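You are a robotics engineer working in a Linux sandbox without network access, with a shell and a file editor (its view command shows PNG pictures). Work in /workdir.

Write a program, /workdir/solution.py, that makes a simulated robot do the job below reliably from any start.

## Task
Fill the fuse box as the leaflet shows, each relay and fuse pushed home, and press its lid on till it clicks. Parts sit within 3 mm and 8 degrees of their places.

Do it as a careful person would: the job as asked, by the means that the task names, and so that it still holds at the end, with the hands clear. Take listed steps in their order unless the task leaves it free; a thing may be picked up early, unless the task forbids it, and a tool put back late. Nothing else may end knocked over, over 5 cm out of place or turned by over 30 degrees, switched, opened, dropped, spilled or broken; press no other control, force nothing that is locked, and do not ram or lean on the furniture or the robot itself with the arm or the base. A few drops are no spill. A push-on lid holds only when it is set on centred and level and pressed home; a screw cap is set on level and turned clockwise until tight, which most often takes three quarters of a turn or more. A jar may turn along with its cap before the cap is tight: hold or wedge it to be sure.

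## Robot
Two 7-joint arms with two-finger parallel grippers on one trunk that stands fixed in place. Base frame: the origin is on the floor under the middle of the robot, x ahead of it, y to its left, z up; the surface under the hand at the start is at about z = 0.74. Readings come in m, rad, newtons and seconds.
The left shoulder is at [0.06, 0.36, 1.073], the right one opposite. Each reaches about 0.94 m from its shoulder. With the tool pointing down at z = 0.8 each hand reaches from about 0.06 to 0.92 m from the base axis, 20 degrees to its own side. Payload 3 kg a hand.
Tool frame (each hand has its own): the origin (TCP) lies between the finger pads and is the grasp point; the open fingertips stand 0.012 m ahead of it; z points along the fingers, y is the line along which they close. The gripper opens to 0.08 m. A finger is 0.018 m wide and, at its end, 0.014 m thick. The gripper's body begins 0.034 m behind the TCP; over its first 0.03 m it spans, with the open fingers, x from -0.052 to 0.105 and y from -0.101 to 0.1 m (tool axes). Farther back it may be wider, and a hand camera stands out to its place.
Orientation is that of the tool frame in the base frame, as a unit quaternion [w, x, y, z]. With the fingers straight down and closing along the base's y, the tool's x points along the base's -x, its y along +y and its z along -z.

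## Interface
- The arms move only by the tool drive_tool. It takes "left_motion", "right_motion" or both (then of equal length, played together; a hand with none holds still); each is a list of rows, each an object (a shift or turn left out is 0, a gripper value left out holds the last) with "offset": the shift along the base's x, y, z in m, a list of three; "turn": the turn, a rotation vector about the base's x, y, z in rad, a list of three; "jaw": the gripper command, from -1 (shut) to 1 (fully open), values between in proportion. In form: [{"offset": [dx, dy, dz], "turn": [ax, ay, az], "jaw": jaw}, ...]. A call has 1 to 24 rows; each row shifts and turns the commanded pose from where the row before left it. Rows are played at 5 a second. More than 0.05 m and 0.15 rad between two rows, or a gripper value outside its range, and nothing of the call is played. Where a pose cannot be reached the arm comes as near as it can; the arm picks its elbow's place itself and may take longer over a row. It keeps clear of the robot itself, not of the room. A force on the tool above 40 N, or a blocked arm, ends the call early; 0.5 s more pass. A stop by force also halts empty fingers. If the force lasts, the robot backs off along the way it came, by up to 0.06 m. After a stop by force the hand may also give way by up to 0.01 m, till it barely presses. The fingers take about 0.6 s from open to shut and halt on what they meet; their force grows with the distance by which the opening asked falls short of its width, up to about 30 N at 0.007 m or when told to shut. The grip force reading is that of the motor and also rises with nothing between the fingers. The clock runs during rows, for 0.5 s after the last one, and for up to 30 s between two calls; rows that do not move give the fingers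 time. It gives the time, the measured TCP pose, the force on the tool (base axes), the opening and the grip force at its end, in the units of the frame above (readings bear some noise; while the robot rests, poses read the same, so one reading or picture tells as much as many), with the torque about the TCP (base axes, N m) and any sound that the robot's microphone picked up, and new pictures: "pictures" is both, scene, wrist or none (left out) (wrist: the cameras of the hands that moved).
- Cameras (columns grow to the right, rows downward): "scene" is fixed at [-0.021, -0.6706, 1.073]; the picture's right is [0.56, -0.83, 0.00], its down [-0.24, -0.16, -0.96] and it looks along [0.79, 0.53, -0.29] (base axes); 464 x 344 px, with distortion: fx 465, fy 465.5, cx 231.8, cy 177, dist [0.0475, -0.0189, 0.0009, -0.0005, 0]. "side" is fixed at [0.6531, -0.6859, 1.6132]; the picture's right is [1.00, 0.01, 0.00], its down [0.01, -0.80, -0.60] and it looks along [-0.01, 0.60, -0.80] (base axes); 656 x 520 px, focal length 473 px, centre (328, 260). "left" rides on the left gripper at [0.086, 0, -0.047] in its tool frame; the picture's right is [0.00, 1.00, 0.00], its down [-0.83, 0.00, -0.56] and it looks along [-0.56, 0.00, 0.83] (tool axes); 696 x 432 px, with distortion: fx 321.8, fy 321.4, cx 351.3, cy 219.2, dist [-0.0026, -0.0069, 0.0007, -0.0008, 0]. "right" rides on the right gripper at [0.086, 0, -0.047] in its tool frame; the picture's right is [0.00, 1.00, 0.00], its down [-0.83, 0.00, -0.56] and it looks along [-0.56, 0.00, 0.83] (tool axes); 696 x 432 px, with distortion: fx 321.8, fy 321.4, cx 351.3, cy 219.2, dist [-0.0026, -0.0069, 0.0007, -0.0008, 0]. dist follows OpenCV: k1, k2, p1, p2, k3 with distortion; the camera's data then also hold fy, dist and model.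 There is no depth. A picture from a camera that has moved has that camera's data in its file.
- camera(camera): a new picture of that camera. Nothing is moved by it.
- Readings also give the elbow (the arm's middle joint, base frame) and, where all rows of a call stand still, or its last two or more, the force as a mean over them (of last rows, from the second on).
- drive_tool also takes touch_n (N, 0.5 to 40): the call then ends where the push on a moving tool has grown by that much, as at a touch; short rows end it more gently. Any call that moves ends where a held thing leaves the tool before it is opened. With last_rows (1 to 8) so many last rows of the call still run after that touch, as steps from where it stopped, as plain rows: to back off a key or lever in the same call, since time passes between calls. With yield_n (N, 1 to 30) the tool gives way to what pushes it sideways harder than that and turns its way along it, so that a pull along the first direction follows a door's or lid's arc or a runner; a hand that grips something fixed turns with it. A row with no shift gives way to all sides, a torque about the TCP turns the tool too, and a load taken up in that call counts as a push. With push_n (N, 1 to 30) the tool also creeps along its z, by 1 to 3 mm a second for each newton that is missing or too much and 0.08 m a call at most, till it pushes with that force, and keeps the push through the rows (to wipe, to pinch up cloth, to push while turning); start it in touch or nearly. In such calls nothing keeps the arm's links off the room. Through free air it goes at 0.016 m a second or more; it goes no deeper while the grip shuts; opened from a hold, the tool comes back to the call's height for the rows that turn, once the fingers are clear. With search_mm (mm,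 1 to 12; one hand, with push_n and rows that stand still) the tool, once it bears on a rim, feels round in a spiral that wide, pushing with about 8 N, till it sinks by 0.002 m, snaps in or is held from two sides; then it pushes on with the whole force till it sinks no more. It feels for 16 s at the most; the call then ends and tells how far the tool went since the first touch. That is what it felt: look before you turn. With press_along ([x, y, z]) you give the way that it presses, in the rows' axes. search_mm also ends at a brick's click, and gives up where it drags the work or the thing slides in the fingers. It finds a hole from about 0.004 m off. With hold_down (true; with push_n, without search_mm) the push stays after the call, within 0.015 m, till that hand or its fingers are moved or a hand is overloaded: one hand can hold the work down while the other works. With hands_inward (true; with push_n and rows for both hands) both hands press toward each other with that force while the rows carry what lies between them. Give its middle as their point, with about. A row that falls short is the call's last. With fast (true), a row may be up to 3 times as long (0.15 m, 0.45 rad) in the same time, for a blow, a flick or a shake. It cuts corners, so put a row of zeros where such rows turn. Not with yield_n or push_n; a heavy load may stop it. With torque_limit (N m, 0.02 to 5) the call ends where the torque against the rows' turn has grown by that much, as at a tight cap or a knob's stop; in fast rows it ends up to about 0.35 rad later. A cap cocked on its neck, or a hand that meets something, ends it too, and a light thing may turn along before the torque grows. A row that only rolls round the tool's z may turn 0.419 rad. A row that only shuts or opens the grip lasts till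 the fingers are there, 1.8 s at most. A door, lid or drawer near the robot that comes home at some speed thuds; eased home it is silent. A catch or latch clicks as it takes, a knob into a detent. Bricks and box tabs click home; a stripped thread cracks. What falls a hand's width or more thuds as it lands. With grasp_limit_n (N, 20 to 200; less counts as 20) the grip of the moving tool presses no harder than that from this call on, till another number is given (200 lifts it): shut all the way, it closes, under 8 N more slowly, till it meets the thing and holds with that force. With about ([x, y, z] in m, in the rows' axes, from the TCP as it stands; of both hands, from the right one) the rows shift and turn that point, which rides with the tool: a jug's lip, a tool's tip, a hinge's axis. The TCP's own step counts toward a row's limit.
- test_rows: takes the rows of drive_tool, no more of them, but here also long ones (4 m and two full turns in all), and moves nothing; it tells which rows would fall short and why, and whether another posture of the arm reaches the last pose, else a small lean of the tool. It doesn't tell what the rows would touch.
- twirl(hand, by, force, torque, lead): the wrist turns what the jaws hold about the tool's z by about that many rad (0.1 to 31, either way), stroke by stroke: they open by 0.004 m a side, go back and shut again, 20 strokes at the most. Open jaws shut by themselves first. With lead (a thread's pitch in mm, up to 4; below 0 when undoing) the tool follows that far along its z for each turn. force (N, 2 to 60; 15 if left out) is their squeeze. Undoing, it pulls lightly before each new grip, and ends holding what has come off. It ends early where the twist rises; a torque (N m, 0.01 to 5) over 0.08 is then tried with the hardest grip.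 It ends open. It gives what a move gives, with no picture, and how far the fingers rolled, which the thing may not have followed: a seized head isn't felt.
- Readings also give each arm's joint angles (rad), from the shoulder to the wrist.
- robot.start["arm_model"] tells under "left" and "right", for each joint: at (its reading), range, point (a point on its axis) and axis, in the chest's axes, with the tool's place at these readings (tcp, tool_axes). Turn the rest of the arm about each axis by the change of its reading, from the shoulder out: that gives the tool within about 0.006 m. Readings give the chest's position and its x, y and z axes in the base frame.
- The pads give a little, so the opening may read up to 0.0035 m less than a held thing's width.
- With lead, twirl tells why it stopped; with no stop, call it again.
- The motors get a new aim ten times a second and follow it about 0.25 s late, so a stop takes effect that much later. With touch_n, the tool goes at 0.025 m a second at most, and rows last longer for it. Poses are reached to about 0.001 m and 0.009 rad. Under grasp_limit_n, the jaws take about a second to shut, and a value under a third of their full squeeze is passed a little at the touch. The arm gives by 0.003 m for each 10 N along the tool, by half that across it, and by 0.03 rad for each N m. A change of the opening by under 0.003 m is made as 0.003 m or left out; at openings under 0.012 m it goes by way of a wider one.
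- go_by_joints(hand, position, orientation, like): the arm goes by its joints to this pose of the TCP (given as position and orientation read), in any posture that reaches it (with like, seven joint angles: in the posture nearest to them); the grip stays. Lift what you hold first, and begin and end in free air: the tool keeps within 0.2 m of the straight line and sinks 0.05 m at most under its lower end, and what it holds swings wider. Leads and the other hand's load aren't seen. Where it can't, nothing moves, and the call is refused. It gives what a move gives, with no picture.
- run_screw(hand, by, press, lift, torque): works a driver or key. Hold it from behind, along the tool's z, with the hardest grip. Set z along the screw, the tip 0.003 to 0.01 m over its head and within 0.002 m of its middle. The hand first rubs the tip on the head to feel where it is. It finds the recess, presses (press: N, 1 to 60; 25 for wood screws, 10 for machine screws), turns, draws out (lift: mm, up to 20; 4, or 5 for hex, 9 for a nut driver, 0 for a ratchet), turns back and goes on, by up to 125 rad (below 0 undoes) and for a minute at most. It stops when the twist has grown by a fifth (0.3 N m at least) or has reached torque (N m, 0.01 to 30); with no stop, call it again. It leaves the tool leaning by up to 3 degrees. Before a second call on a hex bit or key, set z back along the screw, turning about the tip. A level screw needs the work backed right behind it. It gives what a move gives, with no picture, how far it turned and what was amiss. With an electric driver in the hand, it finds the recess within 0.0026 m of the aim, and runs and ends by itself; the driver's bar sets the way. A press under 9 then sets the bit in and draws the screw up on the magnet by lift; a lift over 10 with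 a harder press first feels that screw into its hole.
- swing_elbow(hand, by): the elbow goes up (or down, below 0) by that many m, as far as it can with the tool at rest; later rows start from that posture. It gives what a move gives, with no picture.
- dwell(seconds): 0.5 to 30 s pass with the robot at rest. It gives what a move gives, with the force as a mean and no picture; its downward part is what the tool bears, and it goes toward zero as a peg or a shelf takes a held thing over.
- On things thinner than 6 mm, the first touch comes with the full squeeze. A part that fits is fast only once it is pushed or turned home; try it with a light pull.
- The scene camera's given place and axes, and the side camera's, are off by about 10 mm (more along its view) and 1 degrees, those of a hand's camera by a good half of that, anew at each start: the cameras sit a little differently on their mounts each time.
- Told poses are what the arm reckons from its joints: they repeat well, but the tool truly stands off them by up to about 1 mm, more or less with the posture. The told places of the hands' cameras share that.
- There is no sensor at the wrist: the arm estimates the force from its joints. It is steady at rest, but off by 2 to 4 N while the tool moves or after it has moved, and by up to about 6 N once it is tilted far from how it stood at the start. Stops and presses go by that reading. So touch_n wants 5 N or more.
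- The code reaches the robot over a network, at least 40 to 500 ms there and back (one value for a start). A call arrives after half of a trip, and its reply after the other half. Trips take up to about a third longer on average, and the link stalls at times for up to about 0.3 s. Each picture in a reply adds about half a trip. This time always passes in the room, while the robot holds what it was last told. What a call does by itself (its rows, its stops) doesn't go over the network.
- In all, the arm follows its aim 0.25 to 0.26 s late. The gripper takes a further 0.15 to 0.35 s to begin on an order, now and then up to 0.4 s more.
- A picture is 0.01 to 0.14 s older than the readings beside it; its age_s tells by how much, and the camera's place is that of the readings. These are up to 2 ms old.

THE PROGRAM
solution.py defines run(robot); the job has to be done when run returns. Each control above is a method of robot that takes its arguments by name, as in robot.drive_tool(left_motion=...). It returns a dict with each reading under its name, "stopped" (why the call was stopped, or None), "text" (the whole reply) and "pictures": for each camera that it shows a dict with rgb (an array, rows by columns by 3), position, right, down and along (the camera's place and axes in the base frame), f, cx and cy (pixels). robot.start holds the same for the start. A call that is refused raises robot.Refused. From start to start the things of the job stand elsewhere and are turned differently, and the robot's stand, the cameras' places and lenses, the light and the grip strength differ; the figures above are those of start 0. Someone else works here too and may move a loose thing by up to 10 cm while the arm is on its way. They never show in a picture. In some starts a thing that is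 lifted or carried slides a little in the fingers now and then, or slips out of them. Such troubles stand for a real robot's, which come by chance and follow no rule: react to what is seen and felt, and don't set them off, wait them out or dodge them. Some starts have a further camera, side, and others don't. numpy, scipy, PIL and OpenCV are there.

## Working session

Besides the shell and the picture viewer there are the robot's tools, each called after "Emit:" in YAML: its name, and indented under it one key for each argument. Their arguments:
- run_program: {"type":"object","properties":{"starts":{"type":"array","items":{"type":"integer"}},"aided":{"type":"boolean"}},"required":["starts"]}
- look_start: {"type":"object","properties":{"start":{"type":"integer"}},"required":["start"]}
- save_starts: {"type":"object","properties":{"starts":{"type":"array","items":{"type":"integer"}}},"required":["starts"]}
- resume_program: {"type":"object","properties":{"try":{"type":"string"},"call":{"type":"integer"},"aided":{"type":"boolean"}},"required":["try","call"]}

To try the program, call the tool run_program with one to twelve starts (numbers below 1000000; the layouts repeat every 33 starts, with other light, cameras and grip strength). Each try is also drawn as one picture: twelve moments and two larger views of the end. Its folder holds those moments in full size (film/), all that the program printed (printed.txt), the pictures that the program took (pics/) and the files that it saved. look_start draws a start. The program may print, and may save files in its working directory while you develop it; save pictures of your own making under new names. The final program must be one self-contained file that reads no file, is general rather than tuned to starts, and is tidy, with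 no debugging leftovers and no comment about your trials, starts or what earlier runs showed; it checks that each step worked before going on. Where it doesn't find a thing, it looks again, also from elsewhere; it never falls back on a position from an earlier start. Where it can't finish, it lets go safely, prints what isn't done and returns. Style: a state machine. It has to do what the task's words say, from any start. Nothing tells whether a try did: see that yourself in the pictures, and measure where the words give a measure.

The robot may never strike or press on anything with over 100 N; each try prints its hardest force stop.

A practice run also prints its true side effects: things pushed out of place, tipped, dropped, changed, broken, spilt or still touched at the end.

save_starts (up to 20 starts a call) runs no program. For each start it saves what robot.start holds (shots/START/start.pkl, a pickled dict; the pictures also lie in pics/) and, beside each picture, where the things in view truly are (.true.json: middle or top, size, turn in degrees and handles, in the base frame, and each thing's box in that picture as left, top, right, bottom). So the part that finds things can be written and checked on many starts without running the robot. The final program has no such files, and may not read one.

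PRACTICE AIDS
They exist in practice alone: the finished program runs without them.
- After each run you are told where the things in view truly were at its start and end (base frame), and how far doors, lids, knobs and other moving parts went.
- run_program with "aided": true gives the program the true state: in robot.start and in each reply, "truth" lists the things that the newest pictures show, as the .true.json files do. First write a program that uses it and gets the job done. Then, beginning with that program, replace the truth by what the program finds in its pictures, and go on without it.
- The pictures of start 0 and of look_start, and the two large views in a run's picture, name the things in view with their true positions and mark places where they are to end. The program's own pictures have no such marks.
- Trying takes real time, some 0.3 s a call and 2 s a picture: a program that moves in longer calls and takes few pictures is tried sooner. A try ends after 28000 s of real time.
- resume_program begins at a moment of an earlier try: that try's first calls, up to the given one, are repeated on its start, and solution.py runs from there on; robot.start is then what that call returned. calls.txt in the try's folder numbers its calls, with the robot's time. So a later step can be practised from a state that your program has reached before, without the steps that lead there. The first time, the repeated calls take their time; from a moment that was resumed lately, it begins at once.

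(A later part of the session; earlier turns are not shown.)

Emit:
run_program:
  starts: [14,15,16,17,18,19,20,21,22,23,24,25]

```text
start 14: the program ran to its end; ended at 67 s after 46 calls; force stops 0; side effects: none; picture: runs/009_start14/film.png
truly, at the start (base frame, m): square relay middle [0.748, 0.244, 0.754], turned -72.0 degrees; square relay middle [0.768, 0.322, 0.754], turned -149.0 degrees; square relay middle [0.749, 0.169, 0.754], turned 95.0 degrees; square relay middle [0.428, 0.371, 0.754], turned -75.0 degrees; narrow relay middle [0.702, 0.353, 0.748], turned 134.0 degrees; narrow relay middle [0.679, 0.227, 0.748], turned 20.0 degrees; narrow relay middle [0.457, 0.216, 0.748], turned 66.0 degrees; cartridge fuse middle [0.727, -0.325, 0.746], turned -112.0 degrees; cartridge fuse middle [0.515, -0.174, 0.746], turned 72.0 degrees; cartridge fuse middle [0.341, -0.299, 0.746], turned 11.0 degrees; cartridge fuse middle [0.84, -0.15, 0.746], turned -90.0 degrees; cartridge fuse middle [0.691, -0.044, 0.746], turned -111.0 degrees; maxi fuse middle [0.728, -0.113, 0.744], turned -74.0 degrees; maxi fuse middle [0.458, -0.222, 0.744], turned -105.0 degrees; maxi fuse middle [0.759, -0.027, 0.744], turned 50.0 degrees; maxi fuse middle [0.54, -0.396, 0.744], turned -44.0 degrees
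truly, at the end (base frame, m): square relay middle [0.748, 0.244, 0.754], turned -72.0 degrees; square relay middle [0.768, 0.322, 0.754], turned -149.0 degrees; square relay middle [0.749, 0.169, 0.754], turned 95.0 degrees; square relay middle [0.428, 0.371, 0.754], turned -75.0 degrees; narrow relay middle [0.702, 0.353, 0.748], turned 134.0 degrees; narrow relay middle [0.679, 0.227, 0.748], turned 20.0 degrees; narrow relay middle [0.457, 0.216, 0.748], turned 66.0 degrees; cartridge fuse middle [0.727, -0.325, 0.746], turned -112.0 degrees; cartridge fuse middle [0.515, -0.174, 0.746], turned 72.0 degrees; cartridge fuse middle [0.341, -0.299, 0.746], turned 11.0 degrees; cartridge fuse middle [0.84, -0.15, 0.746], turned -90.0 degrees; cartridge fuse middle [0.691, -0.044, 0.746], turned -111.0 degrees; maxi fuse middle [0.728, -0.113, 0.744], turned -74.0 degrees; maxi fuse middle [0.458, -0.222, 0.744], turned -105.0 degrees; maxi fuse middle [0.759, -0.027, 0.744], turned 50.0 degrees; maxi fuse middle [0.54, -0.396, 0.744], turned -44.0 degrees

start 15: the program ran to its end; ended at 79 s after 46 calls; force stops 0; side effects: none; picture: runs/009_start15/film.png
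truly, at the start (base frame, m): square relay middle [0.719, 0.188, 0.754], turned -168.0 degrees; square relay middle [0.611, 0.202, 0.76], turned 90.0 degrees; square relay middle [0.598, 0.41, 0.757], turned 124.0 degrees; square relay middle [0.733, 0.048, 0.754], turned -170.0 degrees; narrow relay middle [0.487, 0.387, 0.748], turned -10.0 degrees; narrow relay middle [0.441, 0.168, 0.748], turned -58.0 degrees; narrow relay middle [0.707, 0.244, 0.748], turned 95.0 degrees; cartridge fuse middle [0.376, 0.005, 0.746], turned 25.0 degrees; cartridge fuse middle [0.436, -0.244, 0.746], turned -6.0 degrees; cartridge fuse middle [0.417, 0.005, 0.746], turned -78.0 degrees; cartridge fuse middle [0.703, -0.272, 0.746], turned 2.0 degrees; cartridge fuse middle [0.673, -0.373, 0.746], turned 92.0 degrees; maxi fuse middle [0.745, -0.372, 0.744], turned 68.0 degrees; maxi fuse middle [0.671, -0.104, 0.748], turned -34.0 degrees; maxi fuse middle [0.735, 0.124, 0.744], turned -123.0 degrees; maxi fuse middle [0.556, -0.346, 0.744], turned -57.0 degrees
truly, at the end (base frame, m): square relay middle [0.719, 0.188, 0.754], turned -168.0 degrees; square relay middle [0.611, 0.202, 0.76], turned 90.0 degrees; square relay middle [0.598, 0.41, 0.757], turned 124.0 degrees; square relay middle [0.733, 0.048, 0.754], turned -170.0 degrees; narrow relay middle [0.487, 0.387, 0.748], turned -10.0 degrees; narrow relay middle [0.441, 0.168, 0.748], turned -58.0 degrees; narrow relay middle [0.707, 0.244, 0.748], turned 95.0 degrees; cartridge fuse middle [0.376, 0.005, 0.746], turned 25.0 degrees; cartridge fuse middle [0.436, -0.244, 0.746], turned -6.0 degrees; cartridge fuse middle [0.417, 0.005, 0.746], turned -78.0 degrees; cartridge fuse middle [0.703, -0.272, 0.746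], turned 2.0 degrees; cartridge fuse middle [0.673, -0.373, 0.746], turned 92.0 degrees; maxi fuse middle [0.745, -0.372, 0.744], turned 68.0 degrees; maxi fuse middle [0.671, -0.104, 0.748], turned -34.0 degrees; maxi fuse middle [0.735, 0.124, 0.744], turned -123.0 degrees; maxi fuse middle [0.556, -0.346, 0.744], turned -57.0 degrees

start 16: the program ran to its end; ended at 65 s after 46 calls; force stops 0; side effects: none; picture: runs/009_start16/film.png
truly, at the start (base frame, m): square relay middle [0.791, 0.204, 0.754], turned -152.0 degrees; square relay middle [0.398, 0.291, 0.754], turned -178.0 degrees; square relay middle [0.802, 0.027, 0.754], turned -27.0 degrees; square relay middle [0.518, -0.04, 0.754], turned -89.0 degrees; narrow relay middle [0.601, 0.358, 0.75], turned -88.0 degrees; narrow relay middle [0.715, 0.364, 0.748], turned 136.0 degrees; narrow relay middle [0.637, 0.148, 0.751], turned -179.0 degrees; cartridge fuse middle [0.418, -0.239, 0.746], turned 151.0 degrees; cartridge fuse middle [0.618, -0.148, 0.747], turned -108.0 degrees; cartridge fuse middle [0.757, -0.044, 0.746], turned 90.0 degrees; cartridge fuse middle [0.758, -0.146, 0.746], turned 102.0 degrees; cartridge fuse middle [0.453, -0.155, 0.746], turned -91.0 degrees; maxi fuse middle [0.629, -0.389, 0.744], turned -8.0 degrees; maxi fuse middle [0.623, -0.357, 0.747], turned -90.0 degrees; maxi fuse middle [0.829, -0.183, 0.744], turned 42.0 degrees; maxi fuse middle [0.455, -0.059, 0.744], turned 178.0 degrees
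truly, at the end (base frame, m): square relay middle [0.791, 0.204, 0.754], turned -152.0 degrees; square relay middle [0.398, 0.291, 0.754], turned -178.0 degrees; square relay middle [0.802, 0.027, 0.754], turned -27.0 degrees; square relay middle [0.518, -0.04, 0.754], turned -89.0 degrees; narrow relay middle [0.601, 0.358, 0.75], turned -88.0 degrees; narrow relay middle [0.715, 0.364, 0.748], turned 136.0 degrees; narrow relay middle [0.637, 0.148, 0.751], turned -179.0 degrees; cartridge fuse middle [0.418, -0.239, 0.746], turned 151.0 degrees; cartridge fuse middle [0.618, -0.148, 0.747], turned -108.0 degrees; cartridge fuse middle [0.757, -0.044, 0.746], turned 90.0 degrees; cartridge fuse middle [0.758, -0.146, 0.746], turned 102.0 degrees; cartridge fuse middle [0.453, -0.155, 0.746], turned -91.0 degrees; maxi fuse middle [0.629, -0.389, 0.744], turned -8.0 degrees; maxi fuse middle [0.623, -0.357, 0.747], turned -90.0 degrees; maxi fuse middle [0.829, -0.183, 0.744], turned 42.0 degrees; maxi fuse middle [0.455, -0.059, 0.744], turned 178.0 degrees

start 17: the program ran to its end; ended at 64 s after 46 calls; force stops 0; side effects: none; picture: runs/009_start17/film.png
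truly, at the start (base frame, m): square relay middle [0.611, 0.225, 0.754], turned 93.0 degrees; square relay middle [0.774, 0.223, 0.758], turned -52.0 degrees; square relay middle [0.836, 0.219, 0.754], turned 6.0 degrees; square relay middle [0.417, 0.133, 0.754], turned -13.0 degrees; narrow relay middle [0.581, 0.168, 0.75], turned -112.0 degrees; narrow relay middle [0.502, 0.197, 0.748], turned -16.0 degrees; narrow relay middle [0.816, 0.163, 0.748], turned 102.0 degrees; cartridge fuse middle [0.794, -0.135, 0.746], turned 93.0 degrees; cartridge fuse middle [0.636, -0.101, 0.75], turned -90.0 degrees; cartridge fuse middle [0.548, 0.098, 0.746], turned 24.0 degrees; cartridge fuse middle [0.861, -0.089, 0.746], turned 53.0 degrees; cartridge fuse middle [0.532, -0.222, 0.746], turned 49.0 degrees; maxi fuse middle [0.845, 0.042, 0.744], turned 142.0 degrees; maxi fuse middle [0.828, 0.109, 0.744], turned -90.0 degrees; maxi fuse middle [0.604, -0.226, 0.744], turned 60.0 degrees; maxi fuse middle [0.62, -0.301, 0.747], turned -180.0 degrees
truly, at the end (base frame, m): square relay middle [0.611, 0.225, 0.754], turned 93.0 degrees; square relay middle [0.774, 0.223, 0.758], turned -52.0 degrees; square relay middle [0.836, 0.219, 0.754], turned 6.0 degrees; square relay middle [0.417, 0.133, 0.754], turned -13.0 degrees; narrow relay middle [0.581, 0.168, 0.75], turned -112.0 degrees; narrow relay middle [0.502, 0.197, 0.748], turned -16.0 degrees; narrow relay middle [0.816, 0.163, 0.748], turned 102.0 degrees; cartridge fuse middle [0.794, -0.135, 0.746], turned 93.0 degrees; cartridge fuse middle [0.636, -0.101, 0.75], turned -90.0 degrees; cartridge fuse middle [0.548, 0.098, 0.746], turned 24.0 degrees; cartridge fuse middle [0.861, -0.089, 0.746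], turned 53.0 degrees; cartridge fuse middle [0.532, -0.222, 0.746], turned 49.0 degrees; maxi fuse middle [0.845, 0.042, 0.744], turned 142.0 degrees; maxi fuse middle [0.828, 0.109, 0.744], turned -90.0 degrees; maxi fuse middle [0.604, -0.226, 0.744], turned 60.0 degrees; maxi fuse middle [0.62, -0.301, 0.747], turned -180.0 degrees

start 18: the program ran to its end; ended at 78 s after 46 calls; force stops 0; side effects: none; picture: runs/009_start18/film.png
truly, at the start (base frame, m): square relay middle [0.781, 0.144, 0.754], turned 109.0 degrees; square relay middle [0.718, 0.299, 0.754], turned -178.0 degrees; square relay middle [0.545, 0.035, 0.754], turned -47.0 degrees; square relay middle [0.578, 0.093, 0.754], turned -1.0 degrees; narrow relay middle [0.786, 0.269, 0.748], turned 1.0 degrees; narrow relay middle [0.8, 0.076, 0.748], turned 32.0 degrees; narrow relay middle [0.666, 0.045, 0.755], turned -142.0 degrees; cartridge fuse middle [0.528, -0.205, 0.746], turned 155.0 degrees; cartridge fuse middle [0.811, -0.122, 0.746], turned -81.0 degrees; cartridge fuse middle [0.572, -0.298, 0.746], turned -123.0 degrees; cartridge fuse middle [0.708, -0.252, 0.747], turned -89.0 degrees; cartridge fuse middle [0.574, -0.138, 0.746], turned -87.0 degrees; maxi fuse middle [0.453, -0.17, 0.744], turned -3.0 degrees; maxi fuse middle [0.843, -0.179, 0.744], turned -132.0 degrees; maxi fuse middle [0.508, -0.451, 0.744], turned 147.0 degrees; maxi fuse middle [0.565, -0.352, 0.744], turned 170.0 degrees
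truly, at the end (base frame, m): square relay middle [0.781, 0.144, 0.754], turned 109.0 degrees; square relay middle [0.718, 0.299, 0.754], turned -178.0 degrees; square relay middle [0.545, 0.035, 0.754], turned -47.0 degrees; square relay middle [0.578, 0.093, 0.754], turned -1.0 degrees; narrow relay middle [0.786, 0.269, 0.748], turned 1.0 degrees; narrow relay middle [0.8, 0.076, 0.748], turned 32.0 degrees; narrow relay middle [0.666, 0.045, 0.755], turned -142.0 degrees; cartridge fuse middle [0.528, -0.205, 0.746], turned 155.0 degrees; cartridge fuse middle [0.811, -0.122, 0.746], turned -81.0 degrees; cartridge fuse middle [0.572, -0.298, 0.746], turned -123.0 degrees; cartridge fuse middle [0.708, -0.252, 0.747], turned -89.0 degrees; cartridge fuse middle [0.574, -0.138, 0.746], turned -87.0 degrees; maxi fuse middle [0.453, -0.17, 0.744], turned -3.0 degrees; maxi fuse middle [0.843, -0.179, 0.744], turned -132.0 degrees; maxi fuse middle [0.508, -0.451, 0.744], turned 147.0 degrees; maxi fuse middle [0.565, -0.352, 0.744], turned 170.0 degrees

start 19: the program ran to its end; ended at 63 s after 46 calls; force stops 0; side effects: none; picture: runs/009_start19/film.png
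truly, at the start (base frame, m): square relay middle [0.441, -0.105, 0.754], turned -82.0 degrees; square relay middle [0.726, 0.098, 0.754], turned 37.0 degrees; square relay middle [0.496, 0.175, 0.754], turned 111.0 degrees; square relay middle [0.721, 0.169, 0.754], turned -46.0 degrees; narrow relay middle [0.434, 0.207, 0.748], turned 164.0 degrees; narrow relay middle [0.52, 0.311, 0.748], turned 88.0 degrees; narrow relay middle [0.38, 0.028, 0.748], turned 42.0 degrees; cartridge fuse middle [0.649, -0.202, 0.747], turned -82.0 degrees; cartridge fuse middle [0.71, -0.067, 0.746], turned -25.0 degrees; cartridge fuse middle [0.462, -0.415, 0.746], turned 101.0 degrees; cartridge fuse middle [0.722, -0.295, 0.746], turned 82.0 degrees; cartridge fuse middle [0.777, -0.275, 0.746], turned -126.0 degrees; maxi fuse middle [0.409, -0.324, 0.744], turned -154.0 degrees; maxi fuse middle [0.357, -0.237, 0.744], turned -137.0 degrees; maxi fuse middle [0.701, -0.014, 0.744], turned 85.0 degrees; maxi fuse middle [0.704, -0.355, 0.744], turned 81.0 degrees
truly, at the end (base frame, m): square relay middle [0.441, -0.105, 0.754], turned -82.0 degrees; square relay middle [0.726, 0.098, 0.754], turned 37.0 degrees; square relay middle [0.496, 0.175, 0.754], turned 111.0 degrees; square relay middle [0.721, 0.169, 0.754], turned -46.0 degrees; narrow relay middle [0.434, 0.207, 0.748], turned 164.0 degrees; narrow relay middle [0.52, 0.311, 0.748], turned 88.0 degrees; narrow relay middle [0.38, 0.028, 0.748], turned 42.0 degrees; cartridge fuse middle [0.649, -0.202, 0.747], turned -82.0 degrees; cartridge fuse middle [0.71, -0.067, 0.746], turned -25.0 degrees; cartridge fuse middle [0.462, -0.415, 0.746], turned 101.0 degrees; cartridge fuse middle [0.722, -0.295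, 0.746], turned 82.0 degrees; cartridge fuse middle [0.777, -0.275, 0.746], turned -126.0 degrees; maxi fuse middle [0.409, -0.324, 0.744], turned -154.0 degrees; maxi fuse middle [0.357, -0.237, 0.744], turned -137.0 degrees; maxi fuse middle [0.701, -0.014, 0.744], turned 85.0 degrees; maxi fuse middle [0.704, -0.355, 0.744], turned 81.0 degrees

start 20: the program ran to its end; ended at 84 s after 46 calls; force stops 0; side effects: none; picture: runs/009_start20/film.png
truly, at the start (base frame, m): square relay middle [0.455, 0.46, 0.754], turned 51.0 degrees; square relay middle [0.451, 0.165, 0.754], turned 45.0 degrees; square relay middle [0.693, 0.188, 0.758], turned 4.0 degrees; square relay middle [0.658, 0.261, 0.762], turned -173.0 degrees; narrow relay middle [0.737, 0.271, 0.748], turned 161.0 degrees; narrow relay middle [0.549, 0.505, 0.748], turned -122.0 degrees; narrow relay middle [0.5, 0.257, 0.748], turned 138.0 degrees; cartridge fuse middle [0.729, 0.125, 0.746], turned 153.0 degrees; cartridge fuse middle [0.767, 0.171, 0.746], turned -101.0 degrees; cartridge fuse middle [0.74, -0.009, 0.746], turned -40.0 degrees; cartridge fuse middle [0.424, 0.092, 0.746], turned -65.0 degrees; cartridge fuse middle [0.706, 0.07, 0.746], turned -87.0 degrees; maxi fuse middle [0.466, -0.211, 0.744], turned 24.0 degrees; maxi fuse middle [0.762, -0.081, 0.744], turned 37.0 degrees; maxi fuse middle [0.617, -0.335, 0.744], turned 117.0 degrees; maxi fuse middle [0.602, -0.054, 0.749], turned -96.0 degrees
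truly, at the end (base frame, m): square relay middle [0.455, 0.46, 0.754], turned 51.0 degrees; square relay middle [0.451, 0.165, 0.754], turned 45.0 degrees; square relay middle [0.693, 0.188, 0.758], turned 4.0 degrees; square relay middle [0.658, 0.261, 0.762], turned -173.0 degrees; narrow relay middle [0.737, 0.271, 0.748], turned 161.0 degrees; narrow relay middle [0.549, 0.505, 0.748], turned -122.0 degrees; narrow relay middle [0.5, 0.257, 0.748], turned 138.0 degrees; cartridge fuse middle [0.729, 0.125, 0.746], turned 153.0 degrees; cartridge fuse middle [0.767, 0.171, 0.746], turned -101.0 degrees; cartridge fuse middle [0.74, -0.009, 0.746], turned -40.0 degrees; cartridge fuse middle [0.424, 0.092, 0.746], turned -65.0 degrees; cartridge fuse middle [0.706, 0.07, 0.746], turned -87.0 degrees; maxi fuse middle [0.466, -0.211, 0.744], turned 24.0 degrees; maxi fuse middle [0.762, -0.081, 0.744], turned 37.0 degrees; maxi fuse middle [0.617, -0.335, 0.744], turned 117.0 degrees; maxi fuse middle [0.602, -0.054, 0.749], turned -96.0 degrees

start 21: the program ran to its end; ended at 70 s after 46 calls; force stops 0; side effects: none; picture: runs/009_start21/film.png
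truly, at the start (base frame, m): square relay middle [0.836, 0.291, 0.754], turned 49.0 degrees; square relay middle [0.552, -0.121, 0.754], turned 80.0 degrees; square relay middle [0.526, 0.022, 0.754], turned 99.0 degrees; square relay middle [0.841, 0.041, 0.754], turned 151.0 degrees; narrow relay middle [0.656, 0.052, 0.752], turned -159.0 degrees; narrow relay middle [0.502, 0.109, 0.748], turned -63.0 degrees; narrow relay middle [0.85, -0.026, 0.748], turned 117.0 degrees; cartridge fuse middle [0.815, -0.209, 0.746], turned 86.0 degrees; cartridge fuse middle [0.606, -0.255, 0.746], turned 55.0 degrees; cartridge fuse middle [0.519, -0.414, 0.746], turned -70.0 degrees; cartridge fuse middle [0.797, -0.27, 0.746], turned -67.0 degrees; cartridge fuse middle [0.561, -0.318, 0.746], turned 2.0 degrees; maxi fuse middle [0.502, -0.182, 0.744], turned -93.0 degrees; maxi fuse middle [0.755, -0.507, 0.744], turned -91.0 degrees; maxi fuse middle [0.566, -0.252, 0.744], turned -18.0 degrees; maxi fuse middle [0.862, -0.153, 0.744], turned 172.0 degrees
truly, at the end (base frame, m): square relay middle [0.836, 0.291, 0.754], turned 49.0 degrees; square relay middle [0.552, -0.121, 0.754], turned 80.0 degrees; square relay middle [0.526, 0.022, 0.754], turned 99.0 degrees; square relay middle [0.841, 0.041, 0.754], turned 151.0 degrees; narrow relay middle [0.656, 0.052, 0.752], turned -159.0 degrees; narrow relay middle [0.502, 0.109, 0.748], turned -63.0 degrees; narrow relay middle [0.85, -0.026, 0.748], turned 117.0 degrees; cartridge fuse middle [0.815, -0.209, 0.746], turned 86.0 degrees; cartridge fuse middle [0.606, -0.255, 0.746], turned 55.0 degrees; cartridge fuse middle [0.519, -0.414, 0.746], turned -70.0 degrees; cartridge fuse middle [0.797, -0.27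, 0.746], turned -67.0 degrees; cartridge fuse middle [0.561, -0.318, 0.746], turned 2.0 degrees; maxi fuse middle [0.502, -0.182, 0.744], turned -93.0 degrees; maxi fuse middle [0.755, -0.507, 0.744], turned -91.0 degrees; maxi fuse middle [0.566, -0.252, 0.744], turned -18.0 degrees; maxi fuse middle [0.862, -0.153, 0.744], turned 172.0 degrees

start 22: the program ran to its end; ended at 63 s after 46 calls; force stops 0; side effects: none; picture: runs/009_start22/film.png
truly, at the start (base frame, m): square relay middle [0.492, 0.304, 0.754], turned 77.0 degrees; square relay middle [0.567, 0.384, 0.754], turned 130.0 degrees; square relay middle [0.82, 0.211, 0.754], turned 77.0 degrees; square relay middle [0.843, 0.109, 0.754], turned 16.0 degrees; narrow relay middle [0.816, 0.413, 0.748], turned 78.0 degrees; narrow relay middle [0.55, 0.278, 0.748], turned -25.0 degrees; narrow relay middle [0.81, 0.468, 0.748], turned 156.0 degrees; cartridge fuse middle [0.576, -0.135, 0.746], turned -43.0 degrees; cartridge fuse middle [0.84, 0.001, 0.746], turned 67.0 degrees; cartridge fuse middle [0.574, -0.078, 0.747], turned 178.0 degrees; cartridge fuse middle [0.792, -0.034, 0.746], turned 39.0 degrees; cartridge fuse middle [0.842, 0.049, 0.746], turned -175.0 degrees; maxi fuse middle [0.844, -0.078, 0.744], turned 178.0 degrees; maxi fuse middle [0.583, 0.022, 0.747], turned 163.0 degrees; maxi fuse middle [0.523, 0.05, 0.744], turned 9.0 degrees; maxi fuse middle [0.765, -0.38, 0.744], turned 125.0 degrees
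truly, at the end (base frame, m): square relay middle [0.492, 0.304, 0.754], turned 77.0 degrees; square relay middle [0.567, 0.384, 0.754], turned 130.0 degrees; square relay middle [0.82, 0.211, 0.754], turned 77.0 degrees; square relay middle [0.843, 0.109, 0.754], turned 16.0 degrees; narrow relay middle [0.816, 0.413, 0.748], turned 78.0 degrees; narrow relay middle [0.55, 0.278, 0.748], turned -25.0 degrees; narrow relay middle [0.81, 0.468, 0.748], turned 156.0 degrees; cartridge fuse middle [0.576, -0.135, 0.746], turned -43.0 degrees; cartridge fuse middle [0.84, 0.001, 0.746], turned 67.0 degrees; cartridge fuse middle [0.574, -0.078, 0.747], turned 178.0 degrees; cartridge fuse middle [0.792, -0.034, 0.746], turned 39.0 degrees; cartridge fuse middle [0.842, 0.049, 0.746], turned -175.0 degrees; maxi fuse middle [0.844, -0.078, 0.744], turned 178.0 degrees; maxi fuse middle [0.583, 0.022, 0.747], turned 163.0 degrees; maxi fuse middle [0.523, 0.05, 0.744], turned 9.0 degrees; maxi fuse middle [0.765, -0.38, 0.744], turned 125.0 degrees

start 23: the program ran to its end; ended at 65 s after 46 calls; force stops 0; side effects: none; picture: runs/009_start23/film.png
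truly, at the start (base frame, m): square relay middle [0.576, 0.41, 0.755], turned 90.0 degrees; square relay middle [0.749, 0.223, 0.754], turned -158.0 degrees; square relay middle [0.711, 0.334, 0.754], turned 89.0 degrees; square relay middle [0.326, 0.119, 0.754], turned -135.0 degrees; narrow relay middle [0.703, 0.279, 0.748], turned -8.0 degrees; narrow relay middle [0.711, 0.431, 0.748], turned 84.0 degrees; narrow relay middle [0.733, 0.086, 0.748], turned -43.0 degrees; cartridge fuse middle [0.618, -0.342, 0.746], turned -95.0 degrees; cartridge fuse middle [0.476, -0.213, 0.746], turned 57.0 degrees; cartridge fuse middle [0.443, -0.309, 0.746], turned 136.0 degrees; cartridge fuse middle [0.57, -0.385, 0.746], turned 27.0 degrees; cartridge fuse middle [0.723, 0.031, 0.746], turned 24.0 degrees; maxi fuse middle [0.465, 0.047, 0.744], turned 6.0 degrees; maxi fuse middle [0.39, -0.062, 0.744], turned -9.0 degrees; maxi fuse middle [0.572, -0.106, 0.747], turned 90.0 degrees; maxi fuse middle [0.426, -0.142, 0.744], turned -80.0 degrees
truly, at the end (base frame, m): square relay middle [0.576, 0.41, 0.755], turned 90.0 degrees; square relay middle [0.749, 0.223, 0.754], turned -158.0 degrees; square relay middle [0.711, 0.334, 0.754], turned 89.0 degrees; square relay middle [0.326, 0.119, 0.754], turned -135.0 degrees; narrow relay middle [0.703, 0.279, 0.748], turned -8.0 degrees; narrow relay middle [0.711, 0.431, 0.748], turned 84.0 degrees; narrow relay middle [0.733, 0.086, 0.748], turned -43.0 degrees; cartridge fuse middle [0.618, -0.342, 0.746], turned -95.0 degrees; cartridge fuse middle [0.476, -0.213, 0.746], turned 57.0 degrees; cartridge fuse middle [0.443, -0.309, 0.746], turned 136.0 degrees; cartridge fuse middle [0.57, -0.385, 0.746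], turned 27.0 degrees; cartridge fuse middle [0.723, 0.031, 0.746], turned 24.0 degrees; maxi fuse middle [0.465, 0.047, 0.744], turned 6.0 degrees; maxi fuse middle [0.39, -0.062, 0.744], turned -9.0 degrees; maxi fuse middle [0.572, -0.106, 0.747], turned 90.0 degrees; maxi fuse middle [0.426, -0.142, 0.744], turned -80.0 degrees

start 24: the program ran to its end; ended at 86 s after 46 calls; force stops 0; side effects: none; picture: runs/009_start24/film.png
truly, at the start (base frame, m): square relay middle [0.808, -0.143, 0.754], turned -134.0 degrees; square relay middle [0.516, 0.019, 0.754], turned 103.0 degrees; square relay middle [0.82, -0.002, 0.754], turned -176.0 degrees; square relay middle [0.447, 0.075, 0.754], turned -38.0 degrees; narrow relay middle [0.477, 0.239, 0.748], turned 63.0 degrees; narrow relay middle [0.743, 0.081, 0.748], turned -154.0 degrees; narrow relay middle [0.747, 0.213, 0.748], turned 145.0 degrees; cartridge fuse middle [0.778, -0.056, 0.746], turned -3.0 degrees; cartridge fuse middle [0.744, -0.3, 0.746], turned 126.0 degrees; cartridge fuse middle [0.654, -0.253, 0.748], turned 90.0 degrees; cartridge fuse middle [0.45, -0.294, 0.746], turned 9.0 degrees; cartridge fuse middle [0.506, -0.16, 0.746], turned 161.0 degrees; maxi fuse middle [0.815, -0.217, 0.744], turned 33.0 degrees; maxi fuse middle [0.621, -0.518, 0.744], turned -64.0 degrees; maxi fuse middle [0.446, -0.175, 0.744], turned -113.0 degrees; maxi fuse middle [0.528, -0.281, 0.744], turned -28.0 degrees
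truly, at the end (base frame, m): square relay middle [0.808, -0.143, 0.754], turned -134.0 degrees; square relay middle [0.516, 0.019, 0.754], turned 103.0 degrees; square relay middle [0.82, -0.002, 0.754], turned -176.0 degrees; square relay middle [0.447, 0.075, 0.754], turned -38.0 degrees; narrow relay middle [0.477, 0.239, 0.748], turned 63.0 degrees; narrow relay middle [0.743, 0.081, 0.748], turned -154.0 degrees; narrow relay middle [0.747, 0.213, 0.748], turned 145.0 degrees; cartridge fuse middle [0.778, -0.056, 0.746], turned -3.0 degrees; cartridge fuse middle [0.744, -0.3, 0.746], turned 126.0 degrees; cartridge fuse middle [0.654, -0.253, 0.748], turned 90.0 degrees; cartridge fuse middle [0.45, -0.294, 0.746], turned 9.0 degrees; cartridge fuse middle [0.506, -0.16, 0.746], turned 161.0 degrees; maxi fuse middle [0.815, -0.217, 0.744], turned 33.0 degrees; maxi fuse middle [0.621, -0.518, 0.744], turned -64.0 degrees; maxi fuse middle [0.446, -0.175, 0.744], turned -113.0 degrees; maxi fuse middle [0.528, -0.281, 0.744], turned -28.0 degrees

start 25: the program ran to its end; ended at 64 s after 46 calls; force stops 0; side effects: none; picture: runs/009_start25/film.png
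truly, at the start (base frame, m): square relay middle [0.505, 0.152, 0.754], turned 3.0 degrees; square relay middle [0.795, 0.162, 0.754], turned 72.0 degrees; square relay middle [0.515, 0.233, 0.754], turned -82.0 degrees; square relay middle [0.79, 0.029, 0.754], turned 78.0 degrees; narrow relay middle [0.606, 0.098, 0.752], turned -90.0 degrees; narrow relay middle [0.604, 0.394, 0.748], turned -130.0 degrees; narrow relay middle [0.73, 0.158, 0.748], turned 77.0 degrees; cartridge fuse middle [0.678, -0.43, 0.746], turned -120.0 degrees; cartridge fuse middle [0.76, -0.058, 0.746], turned 129.0 degrees; cartridge fuse middle [0.503, -0.18, 0.746], turned 148.0 degrees; cartridge fuse middle [0.569, -0.222, 0.746], turned -87.0 degrees; cartridge fuse middle [0.48, -0.359, 0.746], turned -21.0 degrees; maxi fuse middle [0.537, -0.287, 0.744], turned 137.0 degrees; maxi fuse middle [0.8, -0.047, 0.744], turned -58.0 degrees; maxi fuse middle [0.767, -0.154, 0.744], turned -69.0 degrees; maxi fuse middle [0.627, -0.404, 0.747], turned -90.0 degrees
truly, at the end (base frame, m): square relay middle [0.505, 0.152, 0.754], turned 3.0 degrees; square relay middle [0.795, 0.162, 0.754], turned 72.0 degrees; square relay middle [0.515, 0.233, 0.754], turned -82.0 degrees; square relay middle [0.79, 0.029, 0.754], turned 78.0 degrees; narrow relay middle [0.606, 0.098, 0.752], turned -90.0 degrees; narrow relay middle [0.604, 0.394, 0.748], turned -130.0 degrees; narrow relay middle [0.73, 0.158, 0.748], turned 77.0 degrees; cartridge fuse middle [0.678, -0.43, 0.746], turned -120.0 degrees; cartridge fuse middle [0.76, -0.058, 0.746], turned 129.0 degrees; cartridge fuse middle [0.503, -0.18, 0.746], turned 148.0 degrees; cartridge fuse middle [0.569, -0.222, 0.746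], turned -87.0 degrees; cartridge fuse middle [0.48, -0.359, 0.746], turned -21.0 degrees; maxi fuse middle [0.537, -0.287, 0.744], turned 137.0 degrees; maxi fuse middle [0.8, -0.047, 0.744], turned -58.0 degrees; maxi fuse middle [0.767, -0.154, 0.744], turned -69.0 degrees; maxi fuse middle [0.627, -0.404, 0.747], turned -90.0 degrees
```

Emit:
run_program:
  starts: [26,27,28,29,30,31,32]

```text
start 26: the program ran to its end; ended at 67 s after 46 calls; force stops 0; side effects: none; picture: runs/010_start26/film.png
truly, at the start (base frame, m): square relay middle [0.446, 0.306, 0.754], turned 18.0 degrees; square relay middle [0.826, 0.268, 0.754], turned -167.0 degrees; square relay middle [0.765, 0.299, 0.754], turned 104.0 degrees; square relay middle [0.463, 0.159, 0.754], turned -24.0 degrees; narrow relay middle [0.829, 0.147, 0.748], turned 14.0 degrees; narrow relay middle [0.742, 0.438, 0.748], turned -94.0 degrees; narrow relay middle [0.528, 0.286, 0.748], turned 176.0 degrees; cartridge fuse middle [0.836, 0.059, 0.746], turned 68.0 degrees; cartridge fuse middle [0.801, -0.026, 0.746], turned -83.0 degrees; cartridge fuse middle [0.777, 0.135, 0.746], turned 123.0 degrees; cartridge fuse middle [0.755, 0.013, 0.746], turned -79.0 degrees; cartridge fuse middle [0.498, 0.101, 0.746], turned 90.0 degrees; maxi fuse middle [0.706, -0.257, 0.748], turned -22.0 degrees; maxi fuse middle [0.473, -0.16, 0.744], turned -119.0 degrees; maxi fuse middle [0.589, -0.301, 0.744], turned -59.0 degrees; maxi fuse middle [0.678, -0.31, 0.744], turned 155.0 degrees
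truly, at the end (base frame, m): square relay middle [0.446, 0.306, 0.754], turned 18.0 degrees; square relay middle [0.826, 0.268, 0.754], turned -167.0 degrees; square relay middle [0.765, 0.299, 0.754], turned 104.0 degrees; square relay middle [0.463, 0.159, 0.754], turned -24.0 degrees; narrow relay middle [0.829, 0.147, 0.748], turned 14.0 degrees; narrow relay middle [0.742, 0.438, 0.748], turned -94.0 degrees; narrow relay middle [0.528, 0.286, 0.748], turned 176.0 degrees; cartridge fuse middle [0.836, 0.059, 0.746], turned 68.0 degrees; cartridge fuse middle [0.801, -0.026, 0.746], turned -83.0 degrees; cartridge fuse middle [0.777, 0.135, 0.746], turned 123.0 degrees; cartridge fuse middle [0.755, 0.013, 0.746], turned -79.0 degrees; cartridge fuse middle [0.498, 0.101, 0.746], turned 90.0 degrees; maxi fuse middle [0.706, -0.257, 0.748], turned -22.0 degrees; maxi fuse middle [0.473, -0.16, 0.744], turned -119.0 degrees; maxi fuse middle [0.589, -0.301, 0.744], turned -59.0 degrees; maxi fuse middle [0.678, -0.31, 0.744], turned 155.0 degrees

start 27: the program ran to its end; ended at 81 s after 53 calls; force stops 0; side effects: none; picture: runs/010_start27/film.png
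truly, at the start (base frame, m): square relay middle [0.398, 0.228, 0.754], turned -146.0 degrees; square relay middle [0.695, 0.089, 0.754], turned 110.0 degrees; square relay middle [0.497, 0.06, 0.758], turned 64.0 degrees; square relay middle [0.427, 0.003, 0.754], turned -153.0 degrees; narrow relay middle [0.709, 0.229, 0.748], turned -90.0 degrees; narrow relay middle [0.422, 0.293, 0.748], turned 159.0 degrees; narrow relay middle [0.624, 0.346, 0.748], turned 159.0 degrees; cartridge fuse middle [0.489, -0.271, 0.746], turned -19.0 degrees; cartridge fuse middle [0.566, -0.518, 0.746], turned 91.0 degrees; cartridge fuse middle [0.728, -0.028, 0.746], turned -20.0 degrees; cartridge fuse middle [0.4, -0.281, 0.746], turned -54.0 degrees; cartridge fuse middle [0.706, -0.31, 0.746], turned 45.0 degrees; maxi fuse middle [0.392, -0.189, 0.744], turned 90.0 degrees; maxi fuse middle [0.457, -0.465, 0.744], turned -162.0 degrees; maxi fuse middle [0.693, -0.498, 0.744], turned 25.0 degrees; maxi fuse middle [0.72, -0.133, 0.744], turned 163.0 degrees
truly, at the end (base frame, m): square relay middle [0.398, 0.228, 0.754], turned -146.0 degrees; square relay middle [0.695, 0.089, 0.754], turned 110.0 degrees; square relay middle [0.497, 0.06, 0.758], turned 64.0 degrees; square relay middle [0.427, 0.003, 0.754], turned -153.0 degrees; narrow relay middle [0.709, 0.229, 0.748], turned -90.0 degrees; narrow relay middle [0.422, 0.293, 0.748], turned 159.0 degrees; narrow relay middle [0.624, 0.346, 0.748], turned 159.0 degrees; cartridge fuse middle [0.489, -0.271, 0.746], turned -19.0 degrees; cartridge fuse middle [0.566, -0.518, 0.746], turned 91.0 degrees; cartridge fuse middle [0.728, -0.028, 0.746], turned -20.0 degrees; cartridge fuse middle [0.4, -0.281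, 0.746], turned -54.0 degrees; cartridge fuse middle [0.706, -0.31, 0.746], turned 45.0 degrees; maxi fuse middle [0.392, -0.189, 0.744], turned 90.0 degrees; maxi fuse middle [0.457, -0.465, 0.744], turned -162.0 degrees; maxi fuse middle [0.693, -0.498, 0.744], turned 25.0 degrees; maxi fuse middle [0.72, -0.133, 0.744], turned 163.0 degrees

start 28: the program ran to its end; ended at 73 s after 46 calls; force stops 0; side effects: none; picture: runs/010_start28/film.png
truly, at the start (base frame, m): square relay middle [0.645, 0.425, 0.754], turned -19.0 degrees; square relay middle [0.634, 0.156, 0.761], turned 91.0 degrees; square relay middle [0.785, 0.149, 0.754], turned -136.0 degrees; square relay middle [0.558, 0.231, 0.754], turned -152.0 degrees; narrow relay middle [0.539, 0.151, 0.75], turned 178.0 degrees; narrow relay middle [0.795, 0.265, 0.748], turned -30.0 degrees; narrow relay middle [0.534, 0.356, 0.748], turned 77.0 degrees; cartridge fuse middle [0.515, -0.226, 0.746], turned 58.0 degrees; cartridge fuse middle [0.548, -0.172, 0.746], turned -141.0 degrees; cartridge fuse middle [0.757, -0.163, 0.746], turned 131.0 degrees; cartridge fuse middle [0.731, -0.247, 0.746], turned 94.0 degrees; cartridge fuse middle [0.7, -0.399, 0.746], turned 120.0 degrees; maxi fuse middle [0.577, -0.357, 0.747], turned -138.0 degrees; maxi fuse middle [0.495, -0.046, 0.744], turned 26.0 degrees; maxi fuse middle [0.793, 0.012, 0.744], turned 63.0 degrees; maxi fuse middle [0.793, -0.066, 0.744], turned -59.0 degrees
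truly, at the end (base frame, m): square relay middle [0.645, 0.425, 0.754], turned -19.0 degrees; square relay middle [0.634, 0.156, 0.761], turned 91.0 degrees; square relay middle [0.785, 0.149, 0.754], turned -136.0 degrees; square relay middle [0.558, 0.231, 0.754], turned -152.0 degrees; narrow relay middle [0.539, 0.151, 0.75], turned 178.0 degrees; narrow relay middle [0.795, 0.265, 0.748], turned -30.0 degrees; narrow relay middle [0.534, 0.356, 0.748], turned 77.0 degrees; cartridge fuse middle [0.515, -0.226, 0.746], turned 58.0 degrees; cartridge fuse middle [0.548, -0.172, 0.746], turned -141.0 degrees; cartridge fuse middle [0.757, -0.163, 0.746], turned 131.0 degrees; cartridge fuse middle [0.731, -0.247, 0.746], turned 94.0 degrees; cartridge fuse middle [0.7, -0.399, 0.746], turned 120.0 degrees; maxi fuse middle [0.577, -0.357, 0.747], turned -138.0 degrees; maxi fuse middle [0.495, -0.046, 0.744], turned 26.0 degrees; maxi fuse middle [0.793, 0.012, 0.744], turned 63.0 degrees; maxi fuse middle [0.793, -0.066, 0.744], turned -59.0 degrees

start 29: the program ran to its end; ended at 80 s after 46 calls; force stops 0; side effects: none; picture: runs/010_start29/film.png
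truly, at the start (base frame, m): square relay middle [0.47, 0.209, 0.754], turned -177.0 degrees; square relay middle [0.41, 0.378, 0.754], turned -57.0 degrees; square relay middle [0.74, 0.392, 0.754], turned 84.0 degrees; square relay middle [0.711, 0.09, 0.754], turned -62.0 degrees; narrow relay middle [0.681, 0.252, 0.748], turned 35.0 degrees; narrow relay middle [0.395, 0.046, 0.748], turned -23.0 degrees; narrow relay middle [0.746, 0.331, 0.748], turned -24.0 degrees; cartridge fuse middle [0.742, -0.022, 0.746], turned 45.0 degrees; cartridge fuse middle [0.501, -0.263, 0.746], turned -121.0 degrees; cartridge fuse middle [0.462, -0.337, 0.746], turned 156.0 degrees; cartridge fuse middle [0.403, -0.13, 0.746], turned -117.0 degrees; cartridge fuse middle [0.576, -0.307, 0.748], turned -80.0 degrees; maxi fuse middle [0.814, -0.104, 0.744], turned -117.0 degrees; maxi fuse middle [0.428, -0.203, 0.744], turned -124.0 degrees; maxi fuse middle [0.449, 0.085, 0.744], turned -166.0 degrees; maxi fuse middle [0.424, -0.043, 0.744], turned -151.0 degrees
truly, at the end (base frame, m): square relay middle [0.47, 0.209, 0.754], turned -177.0 degrees; square relay middle [0.41, 0.378, 0.754], turned -57.0 degrees; square relay middle [0.74, 0.392, 0.754], turned 84.0 degrees; square relay middle [0.711, 0.09, 0.754], turned -62.0 degrees; narrow relay middle [0.681, 0.252, 0.748], turned 35.0 degrees; narrow relay middle [0.395, 0.046, 0.748], turned -23.0 degrees; narrow relay middle [0.746, 0.331, 0.748], turned -24.0 degrees; cartridge fuse middle [0.742, -0.022, 0.746], turned 45.0 degrees; cartridge fuse middle [0.501, -0.263, 0.746], turned -121.0 degrees; cartridge fuse middle [0.462, -0.337, 0.746], turned 156.0 degrees; cartridge fuse middle [0.403, -0.13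, 0.746], turned -117.0 degrees; cartridge fuse middle [0.576, -0.307, 0.748], turned -80.0 degrees; maxi fuse middle [0.814, -0.104, 0.744], turned -117.0 degrees; maxi fuse middle [0.428, -0.203, 0.744], turned -124.0 degrees; maxi fuse middle [0.449, 0.085, 0.744], turned -166.0 degrees; maxi fuse middle [0.424, -0.043, 0.744], turned -151.0 degrees

start 30: the program ran to its end; ended at 69 s after 53 calls; force stops 0; side effects: none; picture: runs/010_start30/film.png
truly, at the start (base frame, m): square relay middle [0.742, 0.119, 0.754], turned 43.0 degrees; square relay middle [0.42, -0.011, 0.754], turned -69.0 degrees; square relay middle [0.726, 0.008, 0.754], turned -173.0 degrees; square relay middle [0.714, -0.207, 0.754], turned -97.0 degrees; narrow relay middle [0.704, 0.231, 0.748], turned -19.0 degrees; narrow relay middle [0.35, 0.065, 0.748], turned 68.0 degrees; narrow relay middle [0.652, 0.276, 0.748], turned -98.0 degrees; cartridge fuse middle [0.389, -0.372, 0.746], turned 148.0 degrees; cartridge fuse middle [0.469, -0.214, 0.746], turned 5.0 degrees; cartridge fuse middle [0.473, -0.084, 0.747], turned 172.0 degrees; cartridge fuse middle [0.613, -0.536, 0.746], turned -130.0 degrees; cartridge fuse middle [0.629, -0.462, 0.746], turned -11.0 degrees; maxi fuse middle [0.37, -0.232, 0.744], turned -58.0 degrees; maxi fuse middle [0.692, -0.298, 0.744], turned 84.0 degrees; maxi fuse middle [0.396, -0.135, 0.744], turned -132.0 degrees; maxi fuse middle [0.625, -0.254, 0.749], turned 90.0 degrees
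truly, at the end (base frame, m): square relay middle [0.742, 0.119, 0.754], turned 43.0 degrees; square relay middle [0.42, -0.011, 0.754], turned -69.0 degrees; square relay middle [0.726, 0.008, 0.754], turned -173.0 degrees; square relay middle [0.714, -0.207, 0.754], turned -97.0 degrees; narrow relay middle [0.704, 0.231, 0.748], turned -19.0 degrees; narrow relay middle [0.35, 0.065, 0.748], turned 68.0 degrees; narrow relay middle [0.652, 0.276, 0.748], turned -98.0 degrees; cartridge fuse middle [0.389, -0.372, 0.746], turned 148.0 degrees; cartridge fuse middle [0.469, -0.214, 0.746], turned 5.0 degrees; cartridge fuse middle [0.473, -0.084, 0.747], turned 172.0 degrees; cartridge fuse middle [0.613, -0.536, 0.746], turned -130.0 degrees; cartridge fuse middle [0.629, -0.462, 0.746], turned -11.0 degrees; maxi fuse middle [0.37, -0.232, 0.744], turned -58.0 degrees; maxi fuse middle [0.692, -0.298, 0.744], turned 84.0 degrees; maxi fuse middle [0.396, -0.135, 0.744], turned -132.0 degrees; maxi fuse middle [0.625, -0.254, 0.749], turned 90.0 degrees

start 31: the program ran to its end; ended at 84 s after 46 calls; force stops 0; side effects: none; picture: runs/010_start31/film.png
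truly, at the start (base frame, m): square relay middle [0.745, 0.264, 0.754], turned -120.0 degrees; square relay middle [0.536, 0.351, 0.754], turned 39.0 degrees; square relay middle [0.423, 0.185, 0.754], turned -31.0 degrees; square relay middle [0.645, 0.104, 0.757], turned -81.0 degrees; narrow relay middle [0.397, 0.12, 0.748], turned 73.0 degrees; narrow relay middle [0.561, 0.101, 0.753], turned 33.0 degrees; narrow relay middle [0.749, 0.113, 0.748], turned 39.0 degrees; cartridge fuse middle [0.775, -0.11, 0.746], turned 77.0 degrees; cartridge fuse middle [0.715, -0.185, 0.746], turned -60.0 degrees; cartridge fuse middle [0.677, -0.324, 0.746], turned 68.0 degrees; cartridge fuse middle [0.693, -0.101, 0.746], turned 27.0 degrees; cartridge fuse middle [0.54, -0.454, 0.746], turned 71.0 degrees; maxi fuse middle [0.422, -0.153, 0.744], turned 100.0 degrees; maxi fuse middle [0.678, -0.372, 0.744], turned 91.0 degrees; maxi fuse middle [0.449, -0.381, 0.744], turned 136.0 degrees; maxi fuse middle [0.725, 0.04, 0.744], turned 163.0 degrees
truly, at the end (base frame, m): square relay middle [0.745, 0.264, 0.754], turned -120.0 degrees; square relay middle [0.536, 0.351, 0.754], turned 39.0 degrees; square relay middle [0.423, 0.185, 0.754], turned -31.0 degrees; square relay middle [0.645, 0.104, 0.757], turned -81.0 degrees; narrow relay middle [0.397, 0.12, 0.748], turned 73.0 degrees; narrow relay middle [0.561, 0.101, 0.753], turned 33.0 degrees; narrow relay middle [0.749, 0.113, 0.748], turned 39.0 degrees; cartridge fuse middle [0.775, -0.11, 0.746], turned 77.0 degrees; cartridge fuse middle [0.715, -0.185, 0.746], turned -60.0 degrees; cartridge fuse middle [0.677, -0.324, 0.746], turned 68.0 degrees; cartridge fuse middle [0.693, -0.101, 0.746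], turned 27.0 degrees; cartridge fuse middle [0.54, -0.454, 0.746], turned 71.0 degrees; maxi fuse middle [0.422, -0.153, 0.744], turned 100.0 degrees; maxi fuse middle [0.678, -0.372, 0.744], turned 91.0 degrees; maxi fuse middle [0.449, -0.381, 0.744], turned 136.0 degrees; maxi fuse middle [0.725, 0.04, 0.744], turned 163.0 degrees

start 32: the program ran to its end; ended at 83 s after 46 calls; force stops 0; side effects: none; picture: runs/010_start32/film.png
truly, at the start (base frame, m): square relay middle [0.705, 0.21, 0.754], turned 115.0 degrees; square relay middle [0.445, 0.079, 0.754], turned -37.0 degrees; square relay middle [0.745, 0.102, 0.754], turned 100.0 degrees; square relay middle [0.73, 0.379, 0.754], turned 113.0 degrees; narrow relay middle [0.455, 0.291, 0.748], turned -20.0 degrees; narrow relay middle [0.451, 0.167, 0.748], turned -13.0 degrees; narrow relay middle [0.751, 0.272, 0.748], turned 21.0 degrees; cartridge fuse middle [0.411, -0.261, 0.746], turned -50.0 degrees; cartridge fuse middle [0.715, -0.188, 0.746], turned -80.0 degrees; cartridge fuse middle [0.575, -0.307, 0.748], turned -116.0 degrees; cartridge fuse middle [0.784, -0.169, 0.746], turned -134.0 degrees; cartridge fuse middle [0.584, -0.105, 0.748], turned 80.0 degrees; maxi fuse middle [0.731, -0.106, 0.744], turned 55.0 degrees; maxi fuse middle [0.73, -0.003, 0.744], turned -131.0 degrees; maxi fuse middle [0.509, -0.339, 0.744], turned 64.0 degrees; maxi fuse middle [0.5, -0.169, 0.744], turned -118.0 degrees
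truly, at the end (base frame, m): square relay middle [0.705, 0.21, 0.754], turned 115.0 degrees; square relay middle [0.445, 0.079, 0.754], turned -37.0 degrees; square relay middle [0.745, 0.102, 0.754], turned 100.0 degrees; square relay middle [0.73, 0.379, 0.754], turned 113.0 degrees; narrow relay middle [0.455, 0.291, 0.748], turned -20.0 degrees; narrow relay middle [0.451, 0.167, 0.748], turned -13.0 degrees; narrow relay middle [0.751, 0.272, 0.748], turned 21.0 degrees; cartridge fuse middle [0.411, -0.261, 0.746], turned -50.0 degrees; cartridge fuse middle [0.715, -0.188, 0.746], turned -80.0 degrees; cartridge fuse middle [0.575, -0.307, 0.748], turned -116.0 degrees; cartridge fuse middle [0.784, -0.169, 0.746], turned -134.0 degrees; cartridge fuse middle [0.584, -0.105, 0.748], turned 80.0 degrees; maxi fuse middle [0.731, -0.106, 0.744], turned 55.0 degrees; maxi fuse middle [0.73, -0.003, 0.744], turned -131.0 degrees; maxi fuse middle [0.509, -0.339, 0.744], turned 64.0 degrees; maxi fuse middle [0.5, -0.169, 0.744], turned -118.0 degrees
```

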